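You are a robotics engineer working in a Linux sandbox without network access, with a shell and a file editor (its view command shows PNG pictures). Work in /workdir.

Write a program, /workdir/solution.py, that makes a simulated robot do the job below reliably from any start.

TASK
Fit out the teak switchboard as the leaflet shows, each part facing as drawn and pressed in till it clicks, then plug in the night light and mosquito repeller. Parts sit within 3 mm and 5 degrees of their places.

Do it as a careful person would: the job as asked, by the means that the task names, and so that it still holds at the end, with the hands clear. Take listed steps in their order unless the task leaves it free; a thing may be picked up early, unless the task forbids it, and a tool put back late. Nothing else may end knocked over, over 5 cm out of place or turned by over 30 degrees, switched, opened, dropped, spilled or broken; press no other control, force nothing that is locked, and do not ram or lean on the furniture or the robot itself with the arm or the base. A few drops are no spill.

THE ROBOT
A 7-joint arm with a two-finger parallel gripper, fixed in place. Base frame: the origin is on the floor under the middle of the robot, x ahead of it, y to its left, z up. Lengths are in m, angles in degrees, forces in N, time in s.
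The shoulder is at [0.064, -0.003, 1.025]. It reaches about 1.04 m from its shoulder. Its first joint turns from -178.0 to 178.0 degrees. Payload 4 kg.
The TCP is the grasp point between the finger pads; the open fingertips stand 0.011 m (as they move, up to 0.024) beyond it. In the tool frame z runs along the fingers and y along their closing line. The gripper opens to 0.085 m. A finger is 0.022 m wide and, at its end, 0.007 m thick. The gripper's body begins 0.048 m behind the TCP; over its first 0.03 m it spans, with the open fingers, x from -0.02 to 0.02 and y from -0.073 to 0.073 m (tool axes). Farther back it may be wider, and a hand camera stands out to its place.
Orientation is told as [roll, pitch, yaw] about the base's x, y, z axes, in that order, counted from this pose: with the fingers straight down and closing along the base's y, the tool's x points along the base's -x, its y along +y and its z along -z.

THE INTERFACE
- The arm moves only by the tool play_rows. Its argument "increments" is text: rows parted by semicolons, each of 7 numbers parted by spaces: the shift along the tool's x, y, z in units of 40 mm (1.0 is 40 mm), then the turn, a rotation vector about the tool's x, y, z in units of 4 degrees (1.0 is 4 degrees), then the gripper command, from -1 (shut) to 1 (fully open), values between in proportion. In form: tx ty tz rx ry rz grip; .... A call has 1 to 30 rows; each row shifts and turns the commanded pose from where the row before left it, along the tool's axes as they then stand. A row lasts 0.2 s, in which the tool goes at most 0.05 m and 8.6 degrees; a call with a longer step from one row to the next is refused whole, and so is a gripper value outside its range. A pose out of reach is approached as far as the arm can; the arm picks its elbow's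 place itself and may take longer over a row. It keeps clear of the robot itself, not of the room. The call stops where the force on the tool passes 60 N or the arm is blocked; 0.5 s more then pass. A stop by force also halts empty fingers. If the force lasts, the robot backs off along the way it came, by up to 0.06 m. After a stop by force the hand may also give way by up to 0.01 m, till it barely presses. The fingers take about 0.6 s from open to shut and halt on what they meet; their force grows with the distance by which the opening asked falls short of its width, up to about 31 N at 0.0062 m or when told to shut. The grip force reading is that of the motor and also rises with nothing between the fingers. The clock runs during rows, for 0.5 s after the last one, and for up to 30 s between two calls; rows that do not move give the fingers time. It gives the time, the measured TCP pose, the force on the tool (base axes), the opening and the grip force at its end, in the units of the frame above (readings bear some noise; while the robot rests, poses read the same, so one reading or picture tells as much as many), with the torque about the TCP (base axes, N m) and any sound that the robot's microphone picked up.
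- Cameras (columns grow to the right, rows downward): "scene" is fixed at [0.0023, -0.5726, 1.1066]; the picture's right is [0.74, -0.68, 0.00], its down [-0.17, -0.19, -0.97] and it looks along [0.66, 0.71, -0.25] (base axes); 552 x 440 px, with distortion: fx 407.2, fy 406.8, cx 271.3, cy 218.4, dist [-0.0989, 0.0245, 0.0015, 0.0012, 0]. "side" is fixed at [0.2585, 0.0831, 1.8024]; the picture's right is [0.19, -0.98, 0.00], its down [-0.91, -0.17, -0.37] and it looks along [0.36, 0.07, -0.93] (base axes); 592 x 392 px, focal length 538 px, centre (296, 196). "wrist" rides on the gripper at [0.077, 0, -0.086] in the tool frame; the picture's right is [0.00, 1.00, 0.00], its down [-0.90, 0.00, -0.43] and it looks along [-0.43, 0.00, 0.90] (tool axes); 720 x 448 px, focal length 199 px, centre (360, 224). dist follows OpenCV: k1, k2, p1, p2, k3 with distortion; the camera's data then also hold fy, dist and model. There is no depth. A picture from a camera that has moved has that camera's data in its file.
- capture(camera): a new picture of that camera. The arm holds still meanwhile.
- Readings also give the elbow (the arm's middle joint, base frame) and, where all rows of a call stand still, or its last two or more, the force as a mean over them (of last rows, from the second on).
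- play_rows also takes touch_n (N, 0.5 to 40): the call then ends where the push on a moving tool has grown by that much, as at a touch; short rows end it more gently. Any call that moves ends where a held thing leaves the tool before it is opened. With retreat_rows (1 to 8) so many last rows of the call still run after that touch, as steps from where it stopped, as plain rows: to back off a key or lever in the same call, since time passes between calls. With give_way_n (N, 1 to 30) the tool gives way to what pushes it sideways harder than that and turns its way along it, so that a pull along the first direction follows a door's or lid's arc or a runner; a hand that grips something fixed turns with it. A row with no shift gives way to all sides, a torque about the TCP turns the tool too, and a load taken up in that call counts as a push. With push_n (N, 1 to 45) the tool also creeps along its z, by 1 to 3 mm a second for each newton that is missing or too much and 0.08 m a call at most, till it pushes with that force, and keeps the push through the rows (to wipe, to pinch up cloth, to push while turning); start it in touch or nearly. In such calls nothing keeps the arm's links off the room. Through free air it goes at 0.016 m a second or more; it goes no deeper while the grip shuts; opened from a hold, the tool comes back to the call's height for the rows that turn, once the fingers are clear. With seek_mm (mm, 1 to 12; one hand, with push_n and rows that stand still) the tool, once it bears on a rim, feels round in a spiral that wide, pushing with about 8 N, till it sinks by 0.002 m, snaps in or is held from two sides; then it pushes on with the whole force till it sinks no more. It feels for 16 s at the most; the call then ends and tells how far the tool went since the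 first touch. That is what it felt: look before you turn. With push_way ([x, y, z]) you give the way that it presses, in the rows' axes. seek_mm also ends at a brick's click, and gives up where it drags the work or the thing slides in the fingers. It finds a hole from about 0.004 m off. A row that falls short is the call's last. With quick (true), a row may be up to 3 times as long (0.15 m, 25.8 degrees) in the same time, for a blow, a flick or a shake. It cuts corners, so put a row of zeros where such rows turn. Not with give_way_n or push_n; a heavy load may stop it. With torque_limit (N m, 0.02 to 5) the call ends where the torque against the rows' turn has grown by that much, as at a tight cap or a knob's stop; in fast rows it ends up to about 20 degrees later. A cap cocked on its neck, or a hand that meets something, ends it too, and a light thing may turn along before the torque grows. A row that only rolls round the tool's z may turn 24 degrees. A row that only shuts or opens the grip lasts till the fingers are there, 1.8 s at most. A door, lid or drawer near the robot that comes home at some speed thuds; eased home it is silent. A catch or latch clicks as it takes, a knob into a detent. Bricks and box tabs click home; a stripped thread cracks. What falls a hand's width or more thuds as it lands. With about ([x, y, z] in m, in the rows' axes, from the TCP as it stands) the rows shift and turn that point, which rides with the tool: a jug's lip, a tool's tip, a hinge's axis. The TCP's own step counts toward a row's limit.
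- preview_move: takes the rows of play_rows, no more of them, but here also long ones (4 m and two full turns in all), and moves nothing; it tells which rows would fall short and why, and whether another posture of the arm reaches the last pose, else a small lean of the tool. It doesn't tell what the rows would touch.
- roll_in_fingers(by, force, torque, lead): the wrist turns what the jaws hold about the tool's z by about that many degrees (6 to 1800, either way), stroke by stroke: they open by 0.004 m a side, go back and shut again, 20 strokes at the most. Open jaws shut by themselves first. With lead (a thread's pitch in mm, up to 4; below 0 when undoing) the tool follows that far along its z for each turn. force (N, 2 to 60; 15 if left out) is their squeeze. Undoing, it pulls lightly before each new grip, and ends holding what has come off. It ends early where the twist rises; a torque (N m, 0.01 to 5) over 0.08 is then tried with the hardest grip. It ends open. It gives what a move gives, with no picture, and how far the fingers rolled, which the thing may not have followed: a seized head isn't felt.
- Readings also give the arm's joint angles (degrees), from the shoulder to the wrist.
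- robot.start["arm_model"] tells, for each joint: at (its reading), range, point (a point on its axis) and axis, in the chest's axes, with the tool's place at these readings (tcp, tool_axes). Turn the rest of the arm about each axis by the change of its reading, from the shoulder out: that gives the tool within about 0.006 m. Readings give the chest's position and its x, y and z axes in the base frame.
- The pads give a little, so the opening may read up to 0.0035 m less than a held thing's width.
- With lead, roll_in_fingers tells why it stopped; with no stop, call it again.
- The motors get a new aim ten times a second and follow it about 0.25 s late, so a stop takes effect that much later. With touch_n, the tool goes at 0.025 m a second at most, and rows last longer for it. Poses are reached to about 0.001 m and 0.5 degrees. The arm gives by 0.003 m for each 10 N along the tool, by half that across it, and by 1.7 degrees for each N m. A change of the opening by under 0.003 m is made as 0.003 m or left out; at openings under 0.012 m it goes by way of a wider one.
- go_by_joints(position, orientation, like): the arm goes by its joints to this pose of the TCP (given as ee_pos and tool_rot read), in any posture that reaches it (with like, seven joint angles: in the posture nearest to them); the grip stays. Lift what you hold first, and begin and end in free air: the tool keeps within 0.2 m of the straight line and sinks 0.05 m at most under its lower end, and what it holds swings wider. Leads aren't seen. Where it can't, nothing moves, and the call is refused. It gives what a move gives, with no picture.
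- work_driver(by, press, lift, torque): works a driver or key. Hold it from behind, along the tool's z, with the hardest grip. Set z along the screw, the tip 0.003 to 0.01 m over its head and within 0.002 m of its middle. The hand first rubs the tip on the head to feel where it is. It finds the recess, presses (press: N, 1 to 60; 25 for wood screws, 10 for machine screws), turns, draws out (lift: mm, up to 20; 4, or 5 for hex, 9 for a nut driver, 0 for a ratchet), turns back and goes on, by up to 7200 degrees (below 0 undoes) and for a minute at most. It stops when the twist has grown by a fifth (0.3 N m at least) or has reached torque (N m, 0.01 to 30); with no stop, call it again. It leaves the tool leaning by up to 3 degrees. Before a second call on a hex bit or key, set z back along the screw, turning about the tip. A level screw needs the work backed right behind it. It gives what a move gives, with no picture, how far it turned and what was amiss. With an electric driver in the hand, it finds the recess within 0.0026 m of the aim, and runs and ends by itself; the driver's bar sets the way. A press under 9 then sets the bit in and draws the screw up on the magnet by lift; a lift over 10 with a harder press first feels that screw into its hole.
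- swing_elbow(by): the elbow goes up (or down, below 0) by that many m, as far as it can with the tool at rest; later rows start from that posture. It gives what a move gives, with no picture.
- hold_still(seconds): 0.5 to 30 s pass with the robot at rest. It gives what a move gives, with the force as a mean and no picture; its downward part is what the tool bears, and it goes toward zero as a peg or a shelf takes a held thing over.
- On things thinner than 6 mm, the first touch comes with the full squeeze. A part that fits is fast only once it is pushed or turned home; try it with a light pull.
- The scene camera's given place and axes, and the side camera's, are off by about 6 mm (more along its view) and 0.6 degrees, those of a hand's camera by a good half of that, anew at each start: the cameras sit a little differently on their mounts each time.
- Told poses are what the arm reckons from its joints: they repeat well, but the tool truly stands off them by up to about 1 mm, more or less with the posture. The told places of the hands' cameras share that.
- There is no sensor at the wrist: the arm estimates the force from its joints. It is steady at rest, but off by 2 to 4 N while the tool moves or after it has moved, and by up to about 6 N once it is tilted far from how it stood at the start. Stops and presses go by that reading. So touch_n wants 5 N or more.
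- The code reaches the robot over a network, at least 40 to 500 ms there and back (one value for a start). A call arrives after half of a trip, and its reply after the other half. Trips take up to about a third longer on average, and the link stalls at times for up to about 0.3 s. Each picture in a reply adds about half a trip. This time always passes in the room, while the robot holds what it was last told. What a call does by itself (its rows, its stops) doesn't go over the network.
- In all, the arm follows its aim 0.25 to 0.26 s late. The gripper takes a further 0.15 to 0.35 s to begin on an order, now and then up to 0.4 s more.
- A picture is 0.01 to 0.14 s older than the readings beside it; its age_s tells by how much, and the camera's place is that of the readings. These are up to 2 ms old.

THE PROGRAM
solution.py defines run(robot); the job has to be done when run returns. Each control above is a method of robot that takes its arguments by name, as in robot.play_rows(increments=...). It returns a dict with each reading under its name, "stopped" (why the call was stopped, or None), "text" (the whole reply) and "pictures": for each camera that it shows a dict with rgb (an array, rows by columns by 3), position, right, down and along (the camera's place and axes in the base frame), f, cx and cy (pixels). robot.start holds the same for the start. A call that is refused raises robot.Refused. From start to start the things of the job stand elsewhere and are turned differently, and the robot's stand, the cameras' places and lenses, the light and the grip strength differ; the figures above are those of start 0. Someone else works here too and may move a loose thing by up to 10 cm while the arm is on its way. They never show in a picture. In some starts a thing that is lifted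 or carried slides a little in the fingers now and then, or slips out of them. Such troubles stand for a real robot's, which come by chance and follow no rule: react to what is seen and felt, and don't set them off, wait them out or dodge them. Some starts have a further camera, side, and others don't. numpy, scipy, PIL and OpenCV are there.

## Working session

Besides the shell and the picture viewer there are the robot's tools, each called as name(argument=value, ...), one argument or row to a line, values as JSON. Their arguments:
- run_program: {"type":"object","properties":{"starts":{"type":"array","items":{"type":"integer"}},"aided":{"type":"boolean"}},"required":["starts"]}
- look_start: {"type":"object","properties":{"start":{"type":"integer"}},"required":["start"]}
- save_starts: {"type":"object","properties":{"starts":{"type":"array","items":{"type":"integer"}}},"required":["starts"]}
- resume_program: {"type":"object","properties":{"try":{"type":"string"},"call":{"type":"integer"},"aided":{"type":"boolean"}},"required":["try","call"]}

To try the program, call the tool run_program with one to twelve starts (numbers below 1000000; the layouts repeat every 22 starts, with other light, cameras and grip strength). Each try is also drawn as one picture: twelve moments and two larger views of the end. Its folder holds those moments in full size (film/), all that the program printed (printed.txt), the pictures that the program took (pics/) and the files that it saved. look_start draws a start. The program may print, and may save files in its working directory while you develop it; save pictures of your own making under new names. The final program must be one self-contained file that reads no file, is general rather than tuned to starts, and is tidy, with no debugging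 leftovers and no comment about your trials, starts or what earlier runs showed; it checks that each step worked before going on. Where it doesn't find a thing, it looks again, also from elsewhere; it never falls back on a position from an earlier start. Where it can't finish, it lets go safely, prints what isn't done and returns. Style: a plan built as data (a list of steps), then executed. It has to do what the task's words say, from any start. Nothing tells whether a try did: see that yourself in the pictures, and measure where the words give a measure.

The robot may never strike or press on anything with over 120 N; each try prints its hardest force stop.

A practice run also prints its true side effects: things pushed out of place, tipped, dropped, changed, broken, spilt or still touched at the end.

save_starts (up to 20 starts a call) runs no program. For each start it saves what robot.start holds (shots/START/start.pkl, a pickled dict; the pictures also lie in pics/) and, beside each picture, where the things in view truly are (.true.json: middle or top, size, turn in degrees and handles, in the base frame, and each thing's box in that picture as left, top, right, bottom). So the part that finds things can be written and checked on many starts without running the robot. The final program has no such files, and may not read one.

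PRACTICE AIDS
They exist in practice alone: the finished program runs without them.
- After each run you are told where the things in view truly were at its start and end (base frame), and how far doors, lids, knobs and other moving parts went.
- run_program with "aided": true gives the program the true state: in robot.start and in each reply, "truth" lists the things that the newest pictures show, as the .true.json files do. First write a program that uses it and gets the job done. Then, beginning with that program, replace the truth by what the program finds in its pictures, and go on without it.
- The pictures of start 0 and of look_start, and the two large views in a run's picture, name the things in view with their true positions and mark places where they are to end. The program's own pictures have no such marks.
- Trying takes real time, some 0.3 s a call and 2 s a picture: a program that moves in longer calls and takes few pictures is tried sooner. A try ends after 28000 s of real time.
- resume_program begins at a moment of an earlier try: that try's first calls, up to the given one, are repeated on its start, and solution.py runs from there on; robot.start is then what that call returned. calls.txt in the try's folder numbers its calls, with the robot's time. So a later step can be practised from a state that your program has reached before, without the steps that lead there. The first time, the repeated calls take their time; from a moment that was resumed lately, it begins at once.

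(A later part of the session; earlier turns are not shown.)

run_program(
  starts=[222,223,224,225,226,227,228,242],
)

```text
start 222: the program ran to its end; ended at 1980 s after 746 calls; force stops 0; side effects: none; picture: runs/033_start222/film.png
truly, at the start (base frame, m): rocker module middle [0.452, 0.4, 0.758], turned -81.0 degrees; rocker module middle [0.529, 0.339, 0.758], turned 102.0 degrees; rocker module middle [0.529, -0.114, 0.758], turned -116.0 degrees; rocker module middle [0.477, -0.281, 0.758], turned -52.0 degrees; fuse module middle [0.644, 0.232, 0.758], turned 147.0 degrees; indicator module middle [0.539, 0.398, 0.758], turned -111.0 degrees; fan regulator module middle [0.422, 0.511, 0.77], turned 20.0 degrees; two-pin module middle [0.45, -0.08, 0.758], turned -27.0 degrees; three-pin module middle [0.357, -0.074, 0.76], turned -54.0 degrees; cover frame middle [0.437, 0.14, 0.761], turned -90.0 degrees; porcelain fuse carrier middle [0.623, 0.455, 0.758], turned 112.0 degrees; regulator cap middle [0.526, -0.212, 0.756], turned -27.0 degrees; night light middle [0.633, -0.052, 0.761], turned 143.0 degrees; mosquito repeller middle [0.642, -0.251, 0.767], turned -31.0 degrees; teak switch case middle [0.567, 0.14, 0.769], turned -90.0 degrees; switchboard work board middle [0.547, 0.14, 0.749], turned -90.0 degrees
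truly, at the end (base frame, m): rocker module middle [0.567, 0.114, 0.791], turned -90.0 degrees; rocker module middle [0.567, 0.062, 0.791], turned -90.0 degrees; rocker module middle [0.567, 0.19, 0.791], turned -90.0 degrees; rocker module middle [0.567, 0.216, 0.791], turned -90.0 degrees; fuse module middle [0.567, 0.268, 0.789], turned -90.0 degrees; indicator module middle [0.567, 0.242, 0.79], turned -90.0 degrees; fan regulator module middle [0.567, 0.152, 0.794], turned -90.0 degrees; two-pin module middle [0.567, 0.088, 0.789], turned -90.0 degrees; three-pin module middle [0.567, 0.024, 0.789], turned -90.0 degrees; cover frame middle [0.567, 0.14, 0.797], turned 90.0 degrees; porcelain fuse carrier middle [0.568, 0.268, 0.812], turned -90.0 degrees; regulator cap middle [0.567, 0.152, 0.816], turned -95.0 degrees; night light middle [0.568, 0.088, 0.826], turned 90.0 degrees; mosquito repeller middle [0.567, 0.024, 0.818], turned -90.0 degrees; teak switch case middle [0.567, 0.14, 0.769], turned -90.0 degrees; switchboard work board middle [0.547, 0.14, 0.749], turned -90.0 degrees

start 223: the program ran to its end; ended at 1658 s after 691 calls; force stops 0; side effects: none; picture: runs/033_start223/film.png
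truly, at the start (base frame, m): rocker module middle [0.579, 0.367, 0.758], turned 63.0 degrees; rocker module middle [0.548, 0.489, 0.758], turned -177.0 degrees; rocker module middle [0.405, -0.166, 0.752], turned -180.0 degrees; rocker module middle [0.545, -0.23, 0.758], turned -25.0 degrees; fuse module middle [0.609, 0.466, 0.758], turned 108.0 degrees; indicator module middle [0.506, 0.3, 0.758], turned 42.0 degrees; fan regulator module middle [0.504, 0.419, 0.77], turned 166.0 degrees; two-pin module middle [0.524, -0.11, 0.758], turned 10.0 degrees; three-pin module middle [0.585, -0.136, 0.765], turned 134.0 degrees; cover frame middle [0.487, 0.09, 0.761], turned -90.0 degrees; porcelain fuse carrier middle [0.714, 0.32, 0.758], turned 47.0 degrees; regulator cap middle [0.447, -0.255, 0.756], turned -33.0 degrees; night light middle [0.657, -0.106, 0.761], turned -4.0 degrees; mosquito repeller middle [0.694, -0.288, 0.767], turned -82.0 degrees; teak switch case middle [0.617, 0.09, 0.769], turned -90.0 degrees; switchboard work board middle [0.597, 0.09, 0.749], turned -90.0 degrees
truly, at the end (base frame, m): rocker module middle [0.618, 0.166, 0.791], turned -90.0 degrees; rocker module middle [0.617, 0.14, 0.791], turned -90.0 degrees; rocker module middle [0.618, 0.064, 0.791], turned -90.0 degrees; rocker module middle [0.618, 0.012, 0.791], turned -90.0 degrees; fuse module middle [0.617, 0.218, 0.789], turned -90.0 degrees; indicator module middle [0.617, 0.192, 0.79], turned -91.0 degrees; fan regulator module middle [0.618, 0.102, 0.794], turned -90.0 degrees; two-pin module middle [0.618, 0.038, 0.789], turned 89.0 degrees; three-pin module middle [0.618, -0.026, 0.789], turned -90.0 degrees; cover frame middle [0.618, 0.09, 0.797], turned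 90.0 degrees; porcelain fuse carrier middle [0.618, 0.218, 0.812], turned -90.0 degrees; regulator cap middle [0.617, 0.102, 0.816], turned -99.0 degrees; night light middle [0.618, 0.038, 0.826], turned 89.0 degrees; mosquito repeller middle [0.617, -0.026, 0.818], turned -89.0 degrees; teak switch case middle [0.618, 0.09, 0.769], turned -90.0 degrees; switchboard work board middle [0.597, 0.09, 0.749], turned -90.0 degrees
rocker: the rocker is not where it was

start 224: the program ran to its end; ended at 1973 s after 706 calls; force stops 0; side effects: none; picture: runs/033_start224/film.png
truly, at the start (base frame, m): rocker module middle [0.539, 0.336, 0.758], turned -118.0 degrees; rocker module middle [0.65, 0.437, 0.758], turned 78.0 degrees; rocker module middle [0.484, -0.185, 0.758], turned -44.0 degrees; rocker module middle [0.464, -0.313, 0.754], turned -169.0 degrees; fuse module middle [0.619, 0.376, 0.758], turned -13.0 degrees; indicator module middle [0.795, 0.13, 0.758], turned 48.0 degrees; fan regulator module middle [0.53, 0.399, 0.77], turned 73.0 degrees; two-pin module middle [0.457, -0.04, 0.752], turned -180.0 degrees; three-pin module middle [0.645, -0.131, 0.765], turned -5.0 degrees; cover frame middle [0.537, 0.09, 0.761], turned -90.0 degrees; porcelain fuse carrier middle [0.769, 0.234, 0.758], turned -159.0 degrees; regulator cap middle [0.584, -0.328, 0.756], turned -50.0 degrees; night light middle [0.709, -0.155, 0.782], turned -90.0 degrees; mosquito repeller middle [0.659, -0.227, 0.767], turned 156.0 degrees; teak switch case middle [0.667, 0.09, 0.769], turned -90.0 degrees; switchboard work board middle [0.647, 0.09, 0.749], turned -90.0 degrees
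truly, at the end (base frame, m): rocker module middle [0.667, 0.14, 0.791], turned -90.0 degrees; rocker module middle [0.667, 0.064, 0.791], turned -90.0 degrees; rocker module middle [0.667, 0.012, 0.791], turned -90.0 degrees; rocker module middle [0.667, 0.166, 0.792], turned -90.0 degrees; fuse module middle [0.667, 0.218, 0.789], turned -90.0 degrees; indicator module middle [0.668, 0.192, 0.79], turned -89.0 degrees; fan regulator module middle [0.667, 0.102, 0.794], turned -90.0 degrees; two-pin module middle [0.667, 0.038, 0.789], turned -90.0 degrees; three-pin module middle [0.668, -0.026, 0.789], turned -90.0 degrees; cover frame middle [0.667, 0.09, 0.797], turned 90.0 degrees; porcelain fuse carrier middle [0.668, 0.218, 0.812], turned -90.0 degrees; regulator cap middle [0.667, 0.102, 0.816], turned -111.0 degrees; night light middle [0.668, 0.038, 0.826], turned 90.0 degrees; mosquito repeller middle [0.668, -0.026, 0.818], turned -90.0 degrees; teak switch case middle [0.667, 0.09, 0.769], turned -90.0 degrees; switchboard work board middle [0.647, 0.09, 0.749], turned -90.0 degrees

start 225: the program ran to its end; ended at 1802 s after 725 calls; force stops 0; side effects: none; picture: runs/033_start225/film.png
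truly, at the start (base frame, m): rocker module middle [0.692, 0.284, 0.758], turned 157.0 degrees; rocker module middle [0.638, 0.435, 0.758], turned -140.0 degrees; rocker module middle [0.5, -0.214, 0.754], turned -172.0 degrees; rocker module middle [0.704, -0.296, 0.758], turned -112.0 degrees; fuse module middle [0.832, 0.041, 0.758], turned 29.0 degrees; indicator module middle [0.587, 0.283, 0.758], turned -180.0 degrees; fan regulator module middle [0.567, 0.406, 0.77], turned -40.0 degrees; two-pin module middle [0.508, -0.137, 0.753], turned 163.0 degrees; three-pin module middle [0.667, -0.195, 0.765], turned -90.0 degrees; cover frame middle [0.587, 0.04, 0.761], turned -90.0 degrees; porcelain fuse carrier middle [0.749, 0.387, 0.758], turned 139.0 degrees; regulator cap middle [0.682, -0.366, 0.756], turned 103.0 degrees; night light middle [0.759, -0.205, 0.782], turned -90.0 degrees; mosquito repeller middle [0.802, -0.368, 0.767], turned 125.0 degrees
truly, at the end (base frame, m): rocker module middle [0.718, 0.014, 0.791], turned -90.0 degrees; rocker module middle [0.718, 0.09, 0.791], turned -89.0 degrees; rocker module middle [0.718, -0.038, 0.791], turned -90.0 degrees; rocker module middle [0.718, 0.116, 0.791], turned -90.0 degrees; fuse module middle [0.718, 0.168, 0.789], turned -90.0 degrees; indicator module middle [0.718, 0.142, 0.79], turned -90.0 degrees; fan regulator module middle [0.718, 0.052, 0.794], turned -90.0 degrees; two-pin module middle [0.718, -0.012, 0.789], turned 90.0 degrees; three-pin module middle [0.718, -0.076, 0.789], turned -90.0 degrees; cover frame middle [0.718, 0.04, 0.797], turned 90.0 degrees; porcelain fuse carrier middle [0.718, 0.168, 0.812], turned -90.0 degrees; regulator cap middle [0.718, 0.052,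 0.816], turned 36.0 degrees; night light middle [0.718, -0.012, 0.826], turned 90.0 degrees; mosquito repeller middle [0.718, -0.076, 0.818], turned -89.0 degrees; teak switch case middle [0.718, 0.04, 0.769], turned -90.0 degrees; switchboard work board middle [0.697, 0.04, 0.749], turned -90.0 degrees

start 226: the program ran to its end; ended at 1775 s after 739 calls; force stops 0; side effects: none; picture: runs/033_start226/film.png
truly, at the start (base frame, m): rocker module middle [0.527, 0.365, 0.767], turned -90.0 degrees; rocker module middle [0.636, 0.4, 0.758], turned 27.0 degrees; rocker module middle [0.558, -0.18, 0.758], turned 39.0 degrees; rocker module middle [0.634, -0.333, 0.758], turned -174.0 degrees; fuse module middle [0.595, 0.094, 0.758], turned -3.0 degrees; indicator module middle [0.593, 0.467, 0.758], turned -167.0 degrees; fan regulator module middle [0.595, 0.305, 0.77], turned -34.0 degrees; two-pin module middle [0.465, -0.074, 0.754], turned -171.0 degrees; three-pin module middle [0.436, -0.153, 0.757], turned 89.0 degrees; cover frame middle [0.537, 0.09, 0.761], turned -90.0 degrees; porcelain fuse carrier middle [0.682, 0.293, 0.758], turned 70.0 degrees; regulator cap middle [0.625, -0.237, 0.756], turned -5.0 degrees; night light middle [0.66, -0.177, 0.761], turned -88.0 degrees; mosquito repeller middle [0.699, -0.303, 0.767], turned -117.0 degrees; teak switch case middle [0.667, 0.09, 0.769], turned -90.0 degrees; switchboard work board middle [0.647, 0.09, 0.749], turned -90.0 degrees
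truly, at the end (base frame, m): rocker module middle [0.667, 0.012, 0.791], turned -90.0 degrees; rocker module middle [0.667, 0.14, 0.791], turned -90.0 degrees; rocker module middle [0.667, 0.166, 0.791], turned -90.0 degrees; rocker module middle [0.667, 0.064, 0.791], turned -90.0 degrees; fuse module middle [0.667, 0.218, 0.789], turned -90.0 degrees; indicator module middle [0.667, 0.192, 0.79], turned -90.0 degrees; fan regulator module middle [0.667, 0.102, 0.794], turned -90.0 degrees; two-pin module middle [0.667, 0.038, 0.789], turned 90.0 degrees; three-pin module middle [0.667, -0.026, 0.789], turned -90.0 degrees; cover frame middle [0.667, 0.09, 0.797], turned 90.0 degrees; porcelain fuse carrier middle [0.668, 0.218, 0.812], turned -90.0 degrees; regulator cap middle [0.667, 0.102, 0.816], turned -75.0 degrees; night light middle [0.668, 0.038, 0.826], turned 90.0 degrees; mosquito repeller middle [0.667, -0.026, 0.818], turned -90.0 degrees; teak switch case middle [0.667, 0.09, 0.769], turned -90.0 degrees; switchboard work board middle [0.647, 0.09, 0.749], turned -90.0 degrees

start 227: the program ran to its end; ended at 1826 s after 678 calls; force stops 0; side effects: none; picture: runs/033_start227/film.png
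truly, at the start (base frame, m): rocker module middle [0.559, 0.346, 0.758], turned -9.0 degrees; rocker module middle [0.667, 0.47, 0.767], turned 0.0 degrees; rocker module middle [0.614, -0.128, 0.758], turned 6.0 degrees; rocker module middle [0.68, -0.148, 0.758], turned 146.0 degrees; fuse module middle [0.686, 0.36, 0.758], turned -4.0 degrees; indicator module middle [0.649, 0.537, 0.758], turned 126.0 degrees; fan regulator module middle [0.577, 0.49, 0.77], turned -90.0 degrees; two-pin module middle [0.503, -0.022, 0.75], turned 170.0 degrees; three-pin module middle [0.694, -0.075, 0.765], turned 41.0 degrees; cover frame middle [0.587, 0.14, 0.761], turned -90.0 degrees; porcelain fuse carrier middle [0.705, 0.432, 0.758], turned -175.0 degrees; regulator cap middle [0.505, 0.093, 0.748], turned 76.0 degrees; night light middle [0.759, -0.105, 0.782], turned -90.0 degrees; mosquito repeller middle [0.832, -0.211, 0.767], turned -40.0 degrees; teak switch case middle [0.717, 0.14, 0.769], turned -90.0 degrees; switchboard work board middle [0.697, 0.14, 0.749], turned -90.0 degrees
truly, at the end (base frame, m): rocker module middle [0.718, 0.19, 0.791], turned -90.0 degrees; rocker module middle [0.718, 0.062, 0.791], turned -90.0 degrees; rocker module middle [0.718, 0.114, 0.791], turned -90.0 degrees; rocker module middle [0.718, 0.216, 0.791], turned -89.0 degrees; fuse module middle [0.718, 0.268, 0.789], turned -89.0 degrees; indicator module middle [0.718, 0.242, 0.79], turned -90.0 degrees; fan regulator module middle [0.718, 0.152, 0.794], turned -90.0 degrees; two-pin module middle [0.718, 0.088, 0.789], turned -90.0 degrees; three-pin module middle [0.718, 0.024, 0.789], turned -90.0 degrees; cover frame middle [0.718, 0.14, 0.797], turned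 90.0 degrees; porcelain fuse carrier middle [0.718, 0.268, 0.812], turned -89.0 degrees; regulator cap middle [0.718, 0.152, 0.816], turned 107.0 degrees; night light middle [0.718, 0.088, 0.826], turned -90.0 degrees; mosquito repeller middle [0.718, 0.025, 0.818], turned -90.0 degrees; teak switch case middle [0.718, 0.14, 0.769], turned -90.0 degrees; switchboard work board middle [0.697, 0.14, 0.749], turned -90.0 degrees

start 228: the program ran to its end; ended at 1748 s after 704 calls; force stops 0; side effects: none; picture: runs/033_start228/film.png
truly, at the start (base frame, m): rocker module middle [0.321, 0.586, 0.758], turned -115.0 degrees; rocker module middle [0.272, 0.557, 0.758], turned -119.0 degrees; rocker module middle [0.68, 0.065, 0.767], turned -45.0 degrees; rocker module middle [0.734, 0.026, 0.758], turned -138.0 degrees; fuse module middle [0.398, 0.525, 0.758], turned -120.0 degrees; indicator module middle [0.375, 0.43, 0.758], turned -67.0 degrees; fan regulator module middle [0.342, 0.495, 0.77], turned 55.0 degrees; two-pin module middle [0.638, 0.107, 0.765], turned -45.0 degrees; three-pin module middle [0.733, 0.175, 0.765], turned 77.0 degrees; cover frame middle [0.493, 0.267, 0.761], turned -45.0 degrees; porcelain fuse carrier middle [0.435, 0.632, 0.758], turned -111.0 degrees; regulator cap middle [0.764, -0.066, 0.756], turned 147.0 degrees; night light middle [0.589, 0.037, 0.749], turned -135.0 degrees; mosquito repeller middle [0.855, 0.09, 0.767], turned 14.0 degrees
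truly, at the end (base frame, m): rocker module middle [0.55, 0.394, 0.791], turned -45.0 degrees; rocker module middle [0.604, 0.34, 0.791], turned -45.0 degrees; rocker module middle [0.641, 0.304, 0.791], turned -45.0 degrees; rocker module middle [0.532, 0.412, 0.792], turned -45.0 degrees; fuse module middle [0.495, 0.449, 0.789], turned 135.0 degrees; indicator module middle [0.513, 0.431, 0.79], turned 135.0 degrees; fan regulator module middle [0.577, 0.367, 0.795], turned -45.0 degrees; two-pin module middle [0.622, 0.322, 0.789], turned -45.0 degrees; three-pin module middle [0.668, 0.277, 0.789], turned -45.0 degrees; cover frame middle [0.586, 0.359, 0.797], turned 135.0 degrees; porcelain fuse carrier middle [0.495, 0.45, 0.812], turned 135.0 degrees; regulator cap middle [0.577, 0.367, 0.816], turned 113.0 degrees; night light middle [0.623, 0.323, 0.826], turned 135.0 degrees; mosquito repeller middle [0.668, 0.277, 0.818], turned -46.0 degrees; teak switch case middle [0.586, 0.359, 0.769], turned -45.0 degrees; switchboard work board middle [0.571, 0.345, 0.749], turned -45.0 degrees

start 242: the program ran to its end; ended at 1900 s after 767 calls; force stops 0; side effects: none; picture: runs/033_start242/film.png
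truly, at the start (base frame, m): rocker module middle [0.577, 0.415, 0.767], turned -90.0 degrees; rocker module middle [0.629, 0.472, 0.758], turned 129.0 degrees; rocker module middle [0.529, -0.127, 0.758], turned -148.0 degrees; rocker module middle [0.692, -0.165, 0.758], turned 134.0 degrees; fuse module middle [0.698, 0.397, 0.758], turned -46.0 degrees; indicator module middle [0.668, 0.344, 0.758], turned 64.0 degrees; fan regulator module middle [0.568, 0.505, 0.77], turned -96.0 degrees; two-pin module middle [0.633, -0.077, 0.758], turned 7.0 degrees; three-pin module middle [0.482, -0.02, 0.757], turned 102.0 degrees; cover frame middle [0.587, 0.14, 0.761], turned -90.0 degrees; porcelain fuse carrier middle [0.739, 0.52, 0.758], turned 1.0 degrees; regulator cap middle [0.597, -0.285, 0.756], turned -176.0 degrees; night light middle [0.759, -0.105, 0.782], turned -90.0 degrees; mosquito repeller middle [0.826, -0.269, 0.767], turned 14.0 degrees
truly, at the end (base frame, m): rocker module middle [0.718, 0.062, 0.791], turned -90.0 degrees; rocker module middle [0.717, 0.216, 0.791], turned -90.0 degrees; rocker module middle [0.717, 0.114, 0.791], turned -90.0 degrees; rocker module middle [0.717, 0.19, 0.791], turned -90.0 degrees; fuse module middle [0.717, 0.268, 0.789], turned -90.0 degrees; indicator module middle [0.717, 0.242, 0.79], turned -90.0 degrees; fan regulator module middle [0.717, 0.152, 0.794], turned -90.0 degrees; two-pin module middle [0.717, 0.088, 0.789], turned -90.0 degrees; three-pin module middle [0.718, 0.024, 0.789], turned -90.0 degrees; cover frame middle [0.717, 0.14, 0.797], turned 90.0 degrees; porcelain fuse carrier middle [0.718, 0.268, 0.812], turned -90.0 degrees; regulator cap middle [0.717, 0.152, 0.816], turned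 117.0 degrees; night light middle [0.718, 0.088, 0.826], turned 90.0 degrees; mosquito repeller middle [0.718, 0.024, 0.818], turned -90.0 degrees; teak switch case middle [0.717, 0.14, 0.769], turned -90.0 degrees; switchboard work board middle [0.697, 0.14, 0.749], turned -90.0 degrees
rocker: the rocker is not where it was
```

```bash
cd /workdir; python3 an2.py 033; ls runs/033_start222; cat an2.py
```

```text
033_start222 snaps 14 fitted 14 1/4/2 2/4/0 2/4/1 2/3/1 2/3/0 2/3/1 1/3/0 2/3/1 1/2/1 1/2/0 1/3/1 2/4/1 2/3/0 2/3/0 END real 2129 cpu 367 pics 168
033_start223 snaps 14 fitted 14 1/2/1 2/3/1 1/2/1 1/3/1 1/3/1 1/2/1 1/2/0 2/3/0 1/2/0 1/2/0 1/2/0 2/3/1 2/3/0 2/3/0 END real 2061 cpu 403 pics 161
         63:TROUBLE the rocker is not where it was
       SURVEY
        163:REFUSED go_by_joints it found no way there; nothing moved
        240:REFUSED go_by_joints it found no way there; nothing moved
        315:REFUSED go_by_joints it found no way there; nothing moved
033_start224 snaps 14 fitted 14 2/3/2 2/3/1 1/4/1 2/4/1 1/4/1 2/5/0 1/2/0 1/2/1 1/2/0 1/4/1 1/3/0 2/3/1 1/3/0 1/2/0 END real 2087 cpu 339 pics 153
        621:REFUSED go_by_joints it found no way there; nothing moved
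        622:REFUSED go_by_joints it found no way there; nothing moved
033_start225 snaps 14 fitted 14 2/3/2 2/4/1 2/6/1 2/3/1 2/3/0 2/3/1 1/2/0 2/3/0 1/2/0 1/4/0 1/2/0 2/3/1 1/2/0 1/4/0 END real 2119 cpu 375 pics 165
        312:REFUSED go_by_joints it found no way there; nothing moved
        697:REFUSED go_by_joints it found no way there; nothing moved
        698:REFUSED go_by_joints it found no way there; nothing moved
        699:REFUSED go_by_joints it found no way there; nothing moved
033_start226 snaps 14 fitted 14 1/2/2 2/3/1 2/9/1 1/4/0 1/5/1 2/4/1 1/2/0 2/4/1 2/3/0 1/2/0 1/2/1 2/5/1 2/3/0 1/3/1 END real 2032 cpu 359 pics 168
033_start227 snaps 14 fitted 14 2/3/2 1/2/1 1/2/0 1/3/1 1/3/1 2/3/1 1/3/1 2/4/0 1/2/0 1/3/1 2/3/0 1/2/1 1/2/0 2/5/0 END real 2005 cpu 299 pics 149
        105:STOP pla the held thing left the tool; the com
        162:REFUSED go_by_joints it found no way there; nothing moved
        163:REFUSED go_by_joints it found no way there; nothing moved
        164:REFUSED go_by_joints it found no way there; nothing moved
033_start228 snaps 14 fitted 14 2/3/2 2/4/1 2/4/1 1/3/0 2/3/1 2/4/0 1/3/0 1/2/0 1/2/0 1/2/0 1/3/0 1/3/1 1/2/0 3/4/0 END real 2047 cpu 362 pics 159
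        569:REFUSED go_by_joints it found no way there; nothing moved
033_start242 snaps 14 fitted 14 2/3/2 2/5/1 1/2/1 1/2/0 2/3/1 2/4/1 1/2/1 1/2/1 2/3/1 1/2/1 1/2/1 2/3/1 1/3/0 2/5/0 END real 2099 cpu 391 pics 174
        198:TROUBLE the rocker is not where it was
       SURVEY
calls.txt
film
film.png
log.txt
pics
printed.txt
solution.py
st
"brief per-try digest for unaided runs"
import re,sys,glob,collections
for d in sorted(sum((glob.glob(f'runs/{a}*') for a in sys.argv[1:]),[])):
    L=open(d+'/log.txt').read().split('\n'); out=[]; moves=0; feel=0; t=0; snaps=0; ev=[]
    for l in L:
        w=l[11:].strip()
        if w.startswith('plan'): moves+=1
        if w.startswith('touch'): t+=1
        if w.startswith('held'): feel+=1
        if w.startswith('heard'): snaps+=w.count('snap'); 
        if w.startswith('heard') and w!='heard snap': ev.append(f'{l[:4]}:{w}')
        if w.startswith(('TROUBLE','REFUSED','STOP')): ev.append(f'{l[:4]}:{w[:8]}'+(w[8:60] if w[0]!='S' else w[32:70]))
        if w.startswith('survey'): ev.append('SURVEY')
        if w.startswith('FITTED'): out.append(f'{moves}/{feel}/{t}'); moves=feel=t=0
    print(d[5:],'snaps',snaps,'fitted',len(out),' '.join(out),L[-2][11:]); 
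    for e in ev: print('      ',e)
```

```bash
cd /workdir && awk '$1>=85 && $1<=135' runs/033_start227/log.txt | cut -c1-190; echo; awk '$1>=45 && $1<=110' runs/033_start223/log.txt | cut -c1-190; echo; awk '$1>=180 && $1<=245' runs/033_start242/log.txt | cut -c1-190; sed -n 100,110p runs/033_start227/calls.txt | cut -c1-200
```

```text
  87   266 picked 44.8 refit [-0.   0.  -0.2 -0.2 -0.6  0.5] short [-0.2  0.  -0.7]
  92   281     held d [0.9 0.1 0.7] [-0.3 -0.9  0.1] true d [] sh 1.0 
  92   281     board True [ 0.1 -0.3 -0. ]
  95   288     held d [0.9 0.  0.7] [-0.1 -0.7  0.1] true d [] sh 1.0 
  95   288     board True [ 0.3 -0.2 -0. ]
  95   288       off [0. 0. 9.] 0.0
  96   292       off [-0.3 -0.1  6.6] 0.3
  98   296 let go [-76.3  -0.1   6.6  -0.    0.1   0.2] False
 104   309   heard snap
 105   311   STOP play_rows stopped in row 1: the held thing left the tool; the commanded pose is now the measured one [-0.5, 0.9, 0.4]
 105   311 touch 2.7
 106   311     board True [0.5 0.2 0. ]
 106   311 FITTED rocker  real 620 cpu 123 pics 32
 117   349     lead 38.9 share 0.85
 117   349 inspect rocker [-205. -159.  -33.] moved [0.5 1. ]  True
 117   349 plan 10.0 w 45 c 0.9 y [ 0. -1.  0.] 60 > 30 final [ 0.  0. 10.] ptilt 0
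 125   370 picked 44.8 refit [ 0.1 -0.1 -0.2 -0.1 -0.4  0.1] short [ 0.8  0.  -0.1]
 130   385     held d [ 0.6 -0.   0.5] [-0.5 -0.7 -0.1] true d [] sh 1.04 
 130   385     board True [ 0.2 -0.3 -0. ]
 133   393     held d [ 0.6 -0.1  0.5] [-0.5 -0.7 -0.2] true d [] sh 1.02 
 133   393     board True [ 0.3 -0.3 -0. ]
 133   393       off [0. 0. 8.] 0.0
 134   397       off [-0.8  0.2  6.5] 0.1

  51   114 learn [ 2.9  3.8  5.4  0.1 -0.5  0.1] 0.92
  51   114 bearings [ 2.9  3.8  5.4  0.1 -0.5  0.1] [617.1  90.2 790.5]  bench [-0.1  0.2  0.1  0.   0.   0. ] 14
  63   173     lead 0.0 share None
  63   173 TROUBLE the rocker is not where it was
  91   221     board True [0.3 0.4 0. ]
  91   221 survey {'afresh': False} 14 14
  99   266     lead 30.4 share 0.83
  99   266 inspect rocker [-277.  -38.  -33.] moved [1.  1.6]  True
  99   266 plan 11.0 w 45 c 1.3 y [ 0. -1.  0.] 49 > 40 final [0. 0. 4.] ptilt 0
 107   286 picked 44.8 refit [ 0.1 -0.1 -0.1 -0.3 -0.3 -0.2] short [-0.2  0.  -0.2]

 184   481   heard snap
 185   482 touch 0.6
 186   482     board True [-0.3  0.3  0. ]
 186   482 FITTED rocker  real 751 cpu 141 pics 46
 198   506     lead 0.0 share None
 198   506 TROUBLE the rocker is not where it was
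 226   554     board True [-0.4  0.5 -0. ]
 226   554 survey {'afresh': False} 12 12
 236   609     lead 36.1 share 0.84
 236   609 inspect rocker [ 266. -188.  -32.] moved [0.2 0.9]  True
 236   609 plan 9.8 w 45 c 0.5 y [ 0. -1.  0.] 49 > 40 final [0. 0. 6.] ptilt 0
 244   628 picked 44.7 refit [ 0.1 -0.  -0.1 -0.1 -0.3  0.1] short [ 0.1  0.  -0.3]
100 300.0 s play_rows
101 301.3 s play_rows
102 302.8 s play_rows
103 305.1 s play_rows
104 309.3 s play_rows
105 310.6 s play_rows
106 311.0 s capture
107 313.2 s play_rows
108 320.7 s play_rows
109 325.4 s play_rows
110 325.7 s capture
```

run_program(
  starts=[229,230,231,232,233,234,235,236],
)

```text
start 229: the program ran to its end; ended at 1731 s after 666 calls; force stops 0; side effects: none; picture: runs/034_start229/film.png
truly, at the start (base frame, m): rocker module middle [0.527, 0.315, 0.767], turned -90.0 degrees; rocker module middle [0.66, 0.431, 0.758], turned 82.0 degrees; rocker module middle [0.527, -0.235, 0.767], turned -90.0 degrees; rocker module middle [0.628, -0.327, 0.758], turned 152.0 degrees; fuse module middle [0.512, 0.436, 0.758], turned 82.0 degrees; indicator module middle [0.767, 0.11, 0.758], turned -33.0 degrees; fan regulator module middle [0.558, 0.375, 0.77], turned 26.0 degrees; two-pin module middle [0.457, -0.153, 0.751], turned 177.0 degrees; three-pin module middle [0.59, -0.173, 0.765], turned -47.0 degrees; cover frame middle [0.537, 0.04, 0.761], turned -90.0 degrees; porcelain fuse carrier middle [0.738, 0.348, 0.758], turned 76.0 degrees; regulator cap middle [0.484, -0.294, 0.756], turned -173.0 degrees; night light middle [0.709, -0.205, 0.782], turned -90.0 degrees; mosquito repeller middle [0.736, -0.373, 0.767], turned 132.0 degrees
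truly, at the end (base frame, m): rocker module middle [0.668, -0.038, 0.791], turned -90.0 degrees; rocker module middle [0.667, 0.116, 0.791], turned -91.0 degrees; rocker module middle [0.668, 0.014, 0.791], turned -91.0 degrees; rocker module middle [0.667, 0.09, 0.791], turned -90.0 degrees; fuse module middle [0.668, 0.168, 0.789], turned 90.0 degrees; indicator module middle [0.668, 0.142, 0.79], turned -90.0 degrees; fan regulator module middle [0.668, 0.052, 0.794], turned -90.0 degrees; two-pin module middle [0.668, -0.012, 0.789], turned -90.0 degrees; three-pin module middle [0.668, -0.076, 0.789], turned -90.0 degrees; cover frame middle [0.668, 0.04, 0.797], turned 90.0 degrees; porcelain fuse carrier middle [0.668, 0.168, 0.812], turned -90.0 degrees; regulator cap middle [0.668, 0.052, 0.816], turned 120.0 degrees; night light middle [0.668, -0.012, 0.826], turned -90.0 degrees; mosquito repeller middle [0.668, -0.076, 0.818], turned -90.0 degrees; teak switch case middle [0.668, 0.04, 0.769], turned -90.0 degrees; switchboard work board middle [0.647, 0.04, 0.749], turned -90.0 degrees
rocker: the rocker is not where it was

start 230: the program ran to its end; ended at 2219 s after 922 calls; force stops 0; side effects: none; picture: runs/034_start230/film.png
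truly, at the start (base frame, m): rocker module middle [0.469, 0.473, 0.758], turned 150.0 degrees; rocker module middle [0.554, 0.443, 0.758], turned -152.0 degrees; rocker module middle [0.397, -0.034, 0.754], turned -177.0 degrees; rocker module middle [0.482, -0.31, 0.758], turned 37.0 degrees; fuse module middle [0.558, 0.381, 0.758], turned -82.0 degrees; indicator module middle [0.507, 0.321, 0.758], turned 79.0 degrees; fan regulator module middle [0.597, 0.303, 0.77], turned -93.0 degrees; two-pin module middle [0.447, -0.175, 0.758], turned 59.0 degrees; three-pin module middle [0.519, -0.152, 0.765], turned -94.0 degrees; cover frame middle [0.487, 0.09, 0.761], turned -90.0 degrees; porcelain fuse carrier middle [0.618, 0.437, 0.758], turned -110.0 degrees; regulator cap middle [0.558, -0.321, 0.756], turned 110.0 degrees; night light middle [0.659, -0.155, 0.782], turned -90.0 degrees; mosquito repeller middle [0.739, -0.258, 0.767], turned 54.0 degrees; teak switch case middle [0.617, 0.09, 0.769], turned -90.0 degrees; switchboard work board middle [0.597, 0.09, 0.749], turned -90.0 degrees
truly, at the end (base frame, m): rocker module middle [0.618, 0.012, 0.791], turned -90.0 degrees; rocker module middle [0.618, 0.14, 0.791], turned -90.0 degrees; rocker module middle [0.618, 0.064, 0.791], turned -90.0 degrees; rocker module middle [0.618, 0.166, 0.791], turned -89.0 degrees; fuse module middle [0.618, 0.218, 0.789], turned 90.0 degrees; indicator module middle [0.618, 0.192, 0.79], turned -90.0 degrees; fan regulator module middle [0.618, 0.102, 0.794], turned -90.0 degrees; two-pin module middle [0.618, 0.038, 0.789], turned -90.0 degrees; three-pin module middle [0.618, -0.026, 0.789], turned -90.0 degrees; cover frame middle [0.618, 0.09, 0.797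], turned 90.0 degrees; porcelain fuse carrier middle [0.618, 0.218, 0.812], turned -90.0 degrees; regulator cap middle [0.618, 0.102, 0.816], turned 57.0 degrees; night light middle [0.618, 0.038, 0.826], turned 90.0 degrees; mosquito repeller middle [0.618, -0.026, 0.818], turned -90.0 degrees; teak switch case middle [0.618, 0.09, 0.769], turned -90.0 degrees; switchboard work board middle [0.597, 0.09, 0.749], turned -90.0 degrees
rocker: the rocker is not where it was
cover frame: the cover frame is not home

start 231: the program ran to its end; ended at 1661 s after 722 calls; force stops 0; side effects: none; picture: runs/034_start231/film.png
truly, at the start (base frame, m): rocker module middle [0.501, 0.53, 0.758], turned -79.0 degrees; rocker module middle [0.581, 0.391, 0.758], turned -148.0 degrees; rocker module middle [0.477, -0.135, 0.767], turned -90.0 degrees; rocker module middle [0.412, 0.117, 0.754], turned -166.0 degrees; fuse module middle [0.726, 0.177, 0.758], turned -64.0 degrees; indicator module middle [0.477, 0.355, 0.766], turned -90.0 degrees; fan regulator module middle [0.486, 0.465, 0.77], turned -90.0 degrees; two-pin module middle [0.477, -0.075, 0.765], turned -90.0 degrees; three-pin module middle [0.549, -0.11, 0.765], turned 80.0 degrees; cover frame middle [0.487, 0.14, 0.761], turned -90.0 degrees; porcelain fuse carrier middle [0.625, 0.545, 0.758], turned 44.0 degrees; regulator cap middle [0.482, -0.26, 0.756], turned -177.0 degrees; night light middle [0.659, -0.105, 0.782], turned -90.0 degrees; mosquito repeller middle [0.622, -0.337, 0.756], turned -91.0 degrees
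truly, at the end (base frame, m): rocker module middle [0.617, 0.216, 0.792], turned -90.0 degrees; rocker module middle [0.617, 0.19, 0.791], turned -91.0 degrees; rocker module middle [0.617, 0.062, 0.791], turned -90.0 degrees; rocker module middle [0.617, 0.114, 0.791], turned -90.0 degrees; fuse module middle [0.617, 0.268, 0.789], turned -89.0 degrees; indicator module middle [0.617, 0.242, 0.79], turned -90.0 degrees; fan regulator module middle [0.617, 0.152, 0.795], turned -90.0 degrees; two-pin module middle [0.617, 0.088, 0.789], turned 90.0 degrees; three-pin module middle [0.617, 0.024, 0.789], turned -90.0 degrees; cover frame middle [0.617, 0.14, 0.797], turned 90.0 degrees; porcelain fuse carrier middle [0.618, 0.268, 0.812], turned -89.0 degrees; regulator cap middle [0.617, 0.152, 0.816], turned 124.0 degrees; night light middle [0.618, 0.088, 0.826], turned 90.0 degrees; mosquito repeller middle [0.617, 0.024, 0.818], turned -90.0 degrees; teak switch case middle [0.617, 0.14, 0.769], turned -90.0 degrees; switchboard work board middle [0.597, 0.14, 0.749], turned -90.0 degrees
rocker: the rocker is not where it was

start 232: the program ran to its end; ended at 1863 s after 720 calls; force stops 0; side effects: none; picture: runs/034_start232/film.png
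truly, at the start (base frame, m): rocker module middle [0.577, 0.365, 0.767], turned -90.0 degrees; rocker module middle [0.694, 0.389, 0.758], turned 128.0 degrees; rocker module middle [0.577, -0.185, 0.767], turned -90.0 degrees; rocker module middle [0.519, -0.016, 0.756], turned -169.0 degrees; fuse module middle [0.649, 0.326, 0.758], turned 8.0 degrees; indicator module middle [0.577, 0.305, 0.766], turned -90.0 degrees; fan regulator module middle [0.664, 0.461, 0.77], turned -178.0 degrees; two-pin module middle [0.598, -0.119, 0.758], turned 132.0 degrees; three-pin module middle [0.693, -0.146, 0.765], turned -106.0 degrees; cover frame middle [0.587, 0.09, 0.761], turned -90.0 degrees; porcelain fuse carrier middle [0.717, 0.314, 0.758], turned -151.0 degrees; regulator cap middle [0.606, -0.374, 0.748], turned -176.0 degrees; night light middle [0.513, -0.075, 0.755], turned 180.0 degrees; mosquito repeller middle [0.731, -0.33, 0.767], turned -154.0 degrees
truly, at the end (base frame, m): rocker module middle [0.718, 0.064, 0.791], turned -90.0 degrees; rocker module middle [0.717, 0.012, 0.791], turned -90.0 degrees; rocker module middle [0.718, 0.14, 0.791], turned -90.0 degrees; rocker module middle [0.718, 0.166, 0.791], turned -90.0 degrees; fuse module middle [0.718, 0.218, 0.789], turned -90.0 degrees; indicator module middle [0.718, 0.192, 0.79], turned -90.0 degrees; fan regulator module middle [0.718, 0.102, 0.795], turned -90.0 degrees; two-pin module middle [0.718, 0.038, 0.789], turned 90.0 degrees; three-pin module middle [0.718, -0.026, 0.789], turned -90.0 degrees; cover frame middle [0.718, 0.09, 0.797], turned 90.0 degrees; porcelain fuse carrier middle [0.718, 0.218, 0.812], turned -90.0 degrees; regulator cap middle [0.718, 0.102,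 0.816], turned -139.0 degrees; night light middle [0.718, 0.038, 0.826], turned -90.0 degrees; mosquito repeller middle [0.718, -0.026, 0.818], turned -90.0 degrees; teak switch case middle [0.718, 0.09, 0.769], turned -90.0 degrees; switchboard work board middle [0.697, 0.09, 0.749], turned -90.0 degrees

start 233: the program ran to its end; ended at 1528 s after 647 calls; force stops 0; side effects: none; picture: runs/034_start233/film.png
truly, at the start (base frame, m): rocker module middle [0.527, 0.315, 0.767], turned -90.0 degrees; rocker module middle [0.641, 0.399, 0.758], turned 84.0 degrees; rocker module middle [0.546, -0.204, 0.758], turned 43.0 degrees; rocker module middle [0.464, -0.279, 0.754], turned 180.0 degrees; fuse module middle [0.588, 0.262, 0.758], turned -160.0 degrees; indicator module middle [0.527, 0.255, 0.766], turned -90.0 degrees; fan regulator module middle [0.542, 0.37, 0.77], turned -161.0 degrees; two-pin module middle [0.462, -0.083, 0.753], turned 170.0 degrees; three-pin module middle [0.617, -0.195, 0.765], turned -90.0 degrees; cover frame middle [0.537, 0.04, 0.761], turned -90.0 degrees; porcelain fuse carrier middle [0.662, 0.339, 0.758], turned -51.0 degrees; regulator cap middle [0.623, -0.348, 0.756], turned -46.0 degrees; night light middle [0.466, -0.217, 0.756], turned 180.0 degrees; mosquito repeller middle [0.699, -0.373, 0.767], turned -46.0 degrees; teak switch case middle [0.667, 0.04, 0.769], turned -90.0 degrees; switchboard work board middle [0.647, 0.04, 0.749], turned -90.0 degrees
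truly, at the end (base frame, m): rocker module middle [0.668, -0.038, 0.791], turned -90.0 degrees; rocker module middle [0.667, 0.09, 0.791], turned -90.0 degrees; rocker module middle [0.667, 0.116, 0.791], turned -90.0 degrees; rocker module middle [0.667, 0.014, 0.791], turned -90.0 degrees; fuse module middle [0.667, 0.168, 0.789], turned -91.0 degrees; indicator module middle [0.667, 0.142, 0.79], turned -90.0 degrees; fan regulator module middle [0.667, 0.052, 0.794], turned -90.0 degrees; two-pin module middle [0.667, -0.012, 0.789], turned 90.0 degrees; three-pin module middle [0.668, -0.076, 0.789], turned -90.0 degrees; cover frame middle [0.667, 0.04, 0.797], turned 90.0 degrees; porcelain fuse carrier middle [0.668, 0.168, 0.812], turned -91.0 degrees; regulator cap middle [0.667, 0.052, 0.816], turned -105.0 degrees; night light middle [0.668, -0.012, 0.826], turned 90.0 degrees; mosquito repeller middle [0.668, -0.076, 0.818], turned -90.0 degrees; teak switch case middle [0.667, 0.04, 0.769], turned -90.0 degrees; switchboard work board middle [0.647, 0.04, 0.749], turned -90.0 degrees

start 234: the program ran to its end; ended at 1615 s after 659 calls; force stops 0; side effects: none; picture: runs/034_start234/film.png
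truly, at the start (base frame, m): rocker module middle [0.476, 0.343, 0.758], turned -20.0 degrees; rocker module middle [0.567, 0.47, 0.767], turned 0.0 degrees; rocker module middle [0.429, -0.133, 0.758], turned 158.0 degrees; rocker module middle [0.463, -0.293, 0.758], turned 156.0 degrees; fuse module middle [0.532, 0.537, 0.758], turned 162.0 degrees; indicator module middle [0.74, 0.127, 0.758], turned 41.0 degrees; fan regulator module middle [0.475, 0.438, 0.77], turned -153.0 degrees; two-pin module middle [0.429, -0.073, 0.758], turned -94.0 degrees; three-pin module middle [0.567, -0.095, 0.765], turned -90.0 degrees; cover frame middle [0.487, 0.14, 0.761], turned -90.0 degrees; porcelain fuse carrier middle [0.626, 0.485, 0.758], turned 14.0 degrees; regulator cap middle [0.564, -0.263, 0.756], turned 21.0 degrees; night light middle [0.659, -0.105, 0.782], turned -90.0 degrees; mosquito repeller middle [0.743, -0.188, 0.767], turned -86.0 degrees
truly, at the end (base frame, m): rocker module middle [0.617, 0.216, 0.791], turned -91.0 degrees; rocker module middle [0.617, 0.062, 0.791], turned -90.0 degrees; rocker module middle [0.617, 0.114, 0.791], turned -90.0 degrees; rocker module middle [0.617, 0.19, 0.791], turned -90.0 degrees; fuse module middle [0.618, 0.268, 0.789], turned -90.0 degrees; indicator module middle [0.617, 0.242, 0.79], turned 90.0 degrees; fan regulator module middle [0.617, 0.152, 0.794], turned -90.0 degrees; two-pin module middle [0.617, 0.088, 0.789], turned 89.0 degrees; three-pin module middle [0.618, 0.024, 0.789], turned -90.0 degrees; cover frame middle [0.617, 0.14, 0.797], turned 90.0 degrees; porcelain fuse carrier middle [0.618, 0.268, 0.812], turned -90.0 degrees; regulator cap middle [0.617, 0.152, 0.816], turned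 -47.0 degrees; night light middle [0.618, 0.088, 0.826], turned -91.0 degrees; mosquito repeller middle [0.618, 0.024, 0.818], turned -90.0 degrees; teak switch case middle [0.617, 0.14, 0.769], turned -90.0 degrees; switchboard work board middle [0.597, 0.14, 0.749], turned -90.0 degrees

start 235: the program ran to its end; ended at 1646 s after 676 calls; force stops 0; side effects: none; picture: runs/034_start235/film.png
truly, at the start (base frame, m): rocker module middle [0.46, 0.455, 0.758], turned 115.0 degrees; rocker module middle [0.567, 0.52, 0.767], turned 0.0 degrees; rocker module middle [0.665, 0.003, 0.758], turned -72.0 degrees; rocker module middle [0.529, -0.19, 0.758], turned -82.0 degrees; fuse module middle [0.58, 0.46, 0.758], turned 120.0 degrees; indicator module middle [0.506, 0.392, 0.758], turned -156.0 degrees; fan regulator module middle [0.509, 0.549, 0.77], turned -125.0 degrees; two-pin module middle [0.408, 0.002, 0.752], turned 180.0 degrees; three-pin module middle [0.508, -0.067, 0.765], turned -84.0 degrees; cover frame middle [0.487, 0.19, 0.761], turned -90.0 degrees; porcelain fuse carrier middle [0.745, 0.35, 0.758], turned -58.0 degrees; regulator cap middle [0.553, -0.243, 0.756], turned 108.0 degrees; night light middle [0.659, -0.055, 0.782], turned -90.0 degrees; mosquito repeller middle [0.708, -0.136, 0.767], turned -24.0 degrees
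truly, at the end (base frame, m): rocker module middle [0.617, 0.24, 0.791], turned -90.0 degrees; rocker module middle [0.617, 0.164, 0.791], turned -90.0 degrees; rocker module middle [0.617, 0.112, 0.791], turned -90.0 degrees; rocker module middle [0.617, 0.266, 0.791], turned -90.0 degrees; fuse module middle [0.617, 0.318, 0.789], turned -90.0 degrees; indicator module middle [0.617, 0.292, 0.79], turned -90.0 degrees; fan regulator module middle [0.617, 0.202, 0.794], turned -90.0 degrees; two-pin module middle [0.618, 0.138, 0.789], turned -90.0 degrees; three-pin module middle [0.618, 0.074, 0.789], turned -90.0 degrees; cover frame middle [0.617, 0.19, 0.797], turned 90.0 degrees; porcelain fuse carrier middle [0.618, 0.318, 0.812], turned -90.0 degrees; regulator cap middle [0.617, 0.202, 0.816], turned 41.0 degrees; night light middle [0.618, 0.138, 0.826], turned -90.0 degrees; mosquito repeller middle [0.617, 0.074, 0.818], turned -90.0 degrees; teak switch case middle [0.617, 0.19, 0.769], turned -90.0 degrees; switchboard work board middle [0.597, 0.19, 0.749], turned -90.0 degrees

start 236: the program ran to its end; ended at 1790 s after 721 calls; force stops 0; side effects: none; picture: runs/034_start236/film.png
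truly, at the start (base frame, m): rocker module middle [0.5, 0.467, 0.758], turned -84.0 degrees; rocker module middle [0.484, 0.531, 0.758], turned 180.0 degrees; rocker module middle [0.455, -0.019, 0.758], turned 118.0 degrees; rocker module middle [0.484, -0.109, 0.758], turned -24.0 degrees; fuse module middle [0.663, 0.264, 0.758], turned 60.0 degrees; indicator module middle [0.427, 0.405, 0.766], turned -90.0 degrees; fan regulator module middle [0.427, 0.54, 0.77], turned -90.0 degrees; two-pin module middle [0.355, -0.051, 0.746], turned 176.0 degrees; three-pin module middle [0.36, 0.033, 0.76], turned -34.0 degrees; cover frame middle [0.437, 0.19, 0.761], turned -90.0 degrees; porcelain fuse carrier middle [0.566, 0.583, 0.758], turned 31.0 degrees; regulator cap middle [0.436, -0.127, 0.756], turned 159.0 degrees; night light middle [0.609, -0.055, 0.782], turned -90.0 degrees; mosquito repeller middle [0.583, -0.183, 0.773], turned 160.0 degrees
truly, at the end (base frame, m): rocker module middle [0.567, 0.24, 0.791], turned -89.0 degrees; rocker module middle [0.567, 0.112, 0.791], turned -90.0 degrees; rocker module middle [0.567, 0.164, 0.791], turned -90.0 degrees; rocker module middle [0.567, 0.266, 0.791], turned -90.0 degrees; fuse module middle [0.567, 0.318, 0.789], turned -90.0 degrees; indicator module middle [0.567, 0.292, 0.79], turned -90.0 degrees; fan regulator module middle [0.567, 0.202, 0.794], turned -90.0 degrees; two-pin module middle [0.567, 0.138, 0.789], turned -90.0 degrees; three-pin module middle [0.567, 0.074, 0.789], turned -90.0 degrees; cover frame middle [0.567, 0.19, 0.797], turned 90.0 degrees; porcelain fuse carrier middle [0.568, 0.318, 0.812], turned -90.0 degrees; regulator cap middle [0.567, 0.202, 0.816], turned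 -64.0 degrees; night light middle [0.568, 0.138, 0.826], turned 90.0 degrees; mosquito repeller middle [0.567, 0.074, 0.818], turned -90.0 degrees; teak switch case middle [0.567, 0.19, 0.769], turned -90.0 degrees; switchboard work board middle [0.547, 0.19, 0.749], turned -90.0 degrees
```

```bash
cd /workdir; python3 an2.py 034 | grep -v REFUSED; ls runs | tail -10
```

```text
034_start229 snaps 14 fitted 14 1/3/2 2/3/1 1/2/0 2/2/0 2/4/1 2/3/1 1/2/0 1/3/1 1/2/0 1/2/0 1/2/0 2/5/1 1/3/0 1/3/0 END real 2129 cpu 357 pics 162
        182:TROUBLE the rocker is not where it was
       SURVEY
034_start230 snaps 14 fitted 14 1/2/2 2/3/1 3/4/0 2/3/0 2/4/0 1/3/1 1/3/0 1/3/1 1/2/0 2/31/6 1/2/0 2/4/1 1/3/0 2/4/1 END real 2672 cpu 431 pics 208
         97:TROUBLE the rocker is not where it was
       SURVEY
        701:TROUBLE the cover frame is not home
034_start231 snaps 14 fitted 14 2/3/2 2/7/1 1/3/1 2/4/0 2/3/1 1/2/0 1/3/0 1/2/0 1/2/0 1/4/0 1/2/0 2/5/1 1/3/0 2/3/0 END real 2169 cpu 385 pics 173
        250:TROUBLE the rocker is not where it was
       SURVEY
034_start232 snaps 14 fitted 14 1/3/2 1/2/0 1/2/0 2/5/1 2/4/0 1/4/0 1/3/1 2/4/0 1/2/0 1/4/1 3/4/0 2/4/1 2/3/0 1/2/1 END real 2301 cpu 372 pics 163
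        221:STOP pla the held thing left the tool; the com
034_start233 snaps 14 fitted 14 1/2/2 1/3/1 1/2/1 1/3/0 2/3/1 1/4/0 1/2/0 2/3/1 1/2/0 1/2/0 1/2/0 2/4/1 2/3/0 2/3/1 END real 1974 cpu 341 pics 147
        128:STOP pla the held thing left the tool; the com
034_start234 snaps 14 fitted 14 1/2/2 2/4/0 1/2/1 1/4/0 2/3/1 2/4/0 1/2/0 1/3/1 1/2/0 1/3/0 1/2/0 2/4/1 1/4/0 2/10/0 END real 2067 cpu 340 pics 158
034_start235 snaps 14 fitted 14 2/4/1 1/2/1 1/2/1 2/3/1 1/3/1 2/5/1 1/3/1 1/2/1 1/4/0 1/2/0 1/2/0 2/5/1 1/3/0 2/3/0 END real 2045 cpu 351 pics 152
        142:STOP pla the held thing left the tool; the com
034_start236 snaps 14 fitted 14 2/3/2 2/4/1 1/4/1 2/5/1 2/3/1 1/3/0 1/2/0 2/3/0 1/4/1 1/3/1 1/2/0 2/3/1 1/4/0 2/3/0 END real 2279 cpu 358 pics 162
033_start228
033_start242
034_start229
034_start230
034_start231
034_start232
034_start233
034_start234
034_start235
034_start236
```

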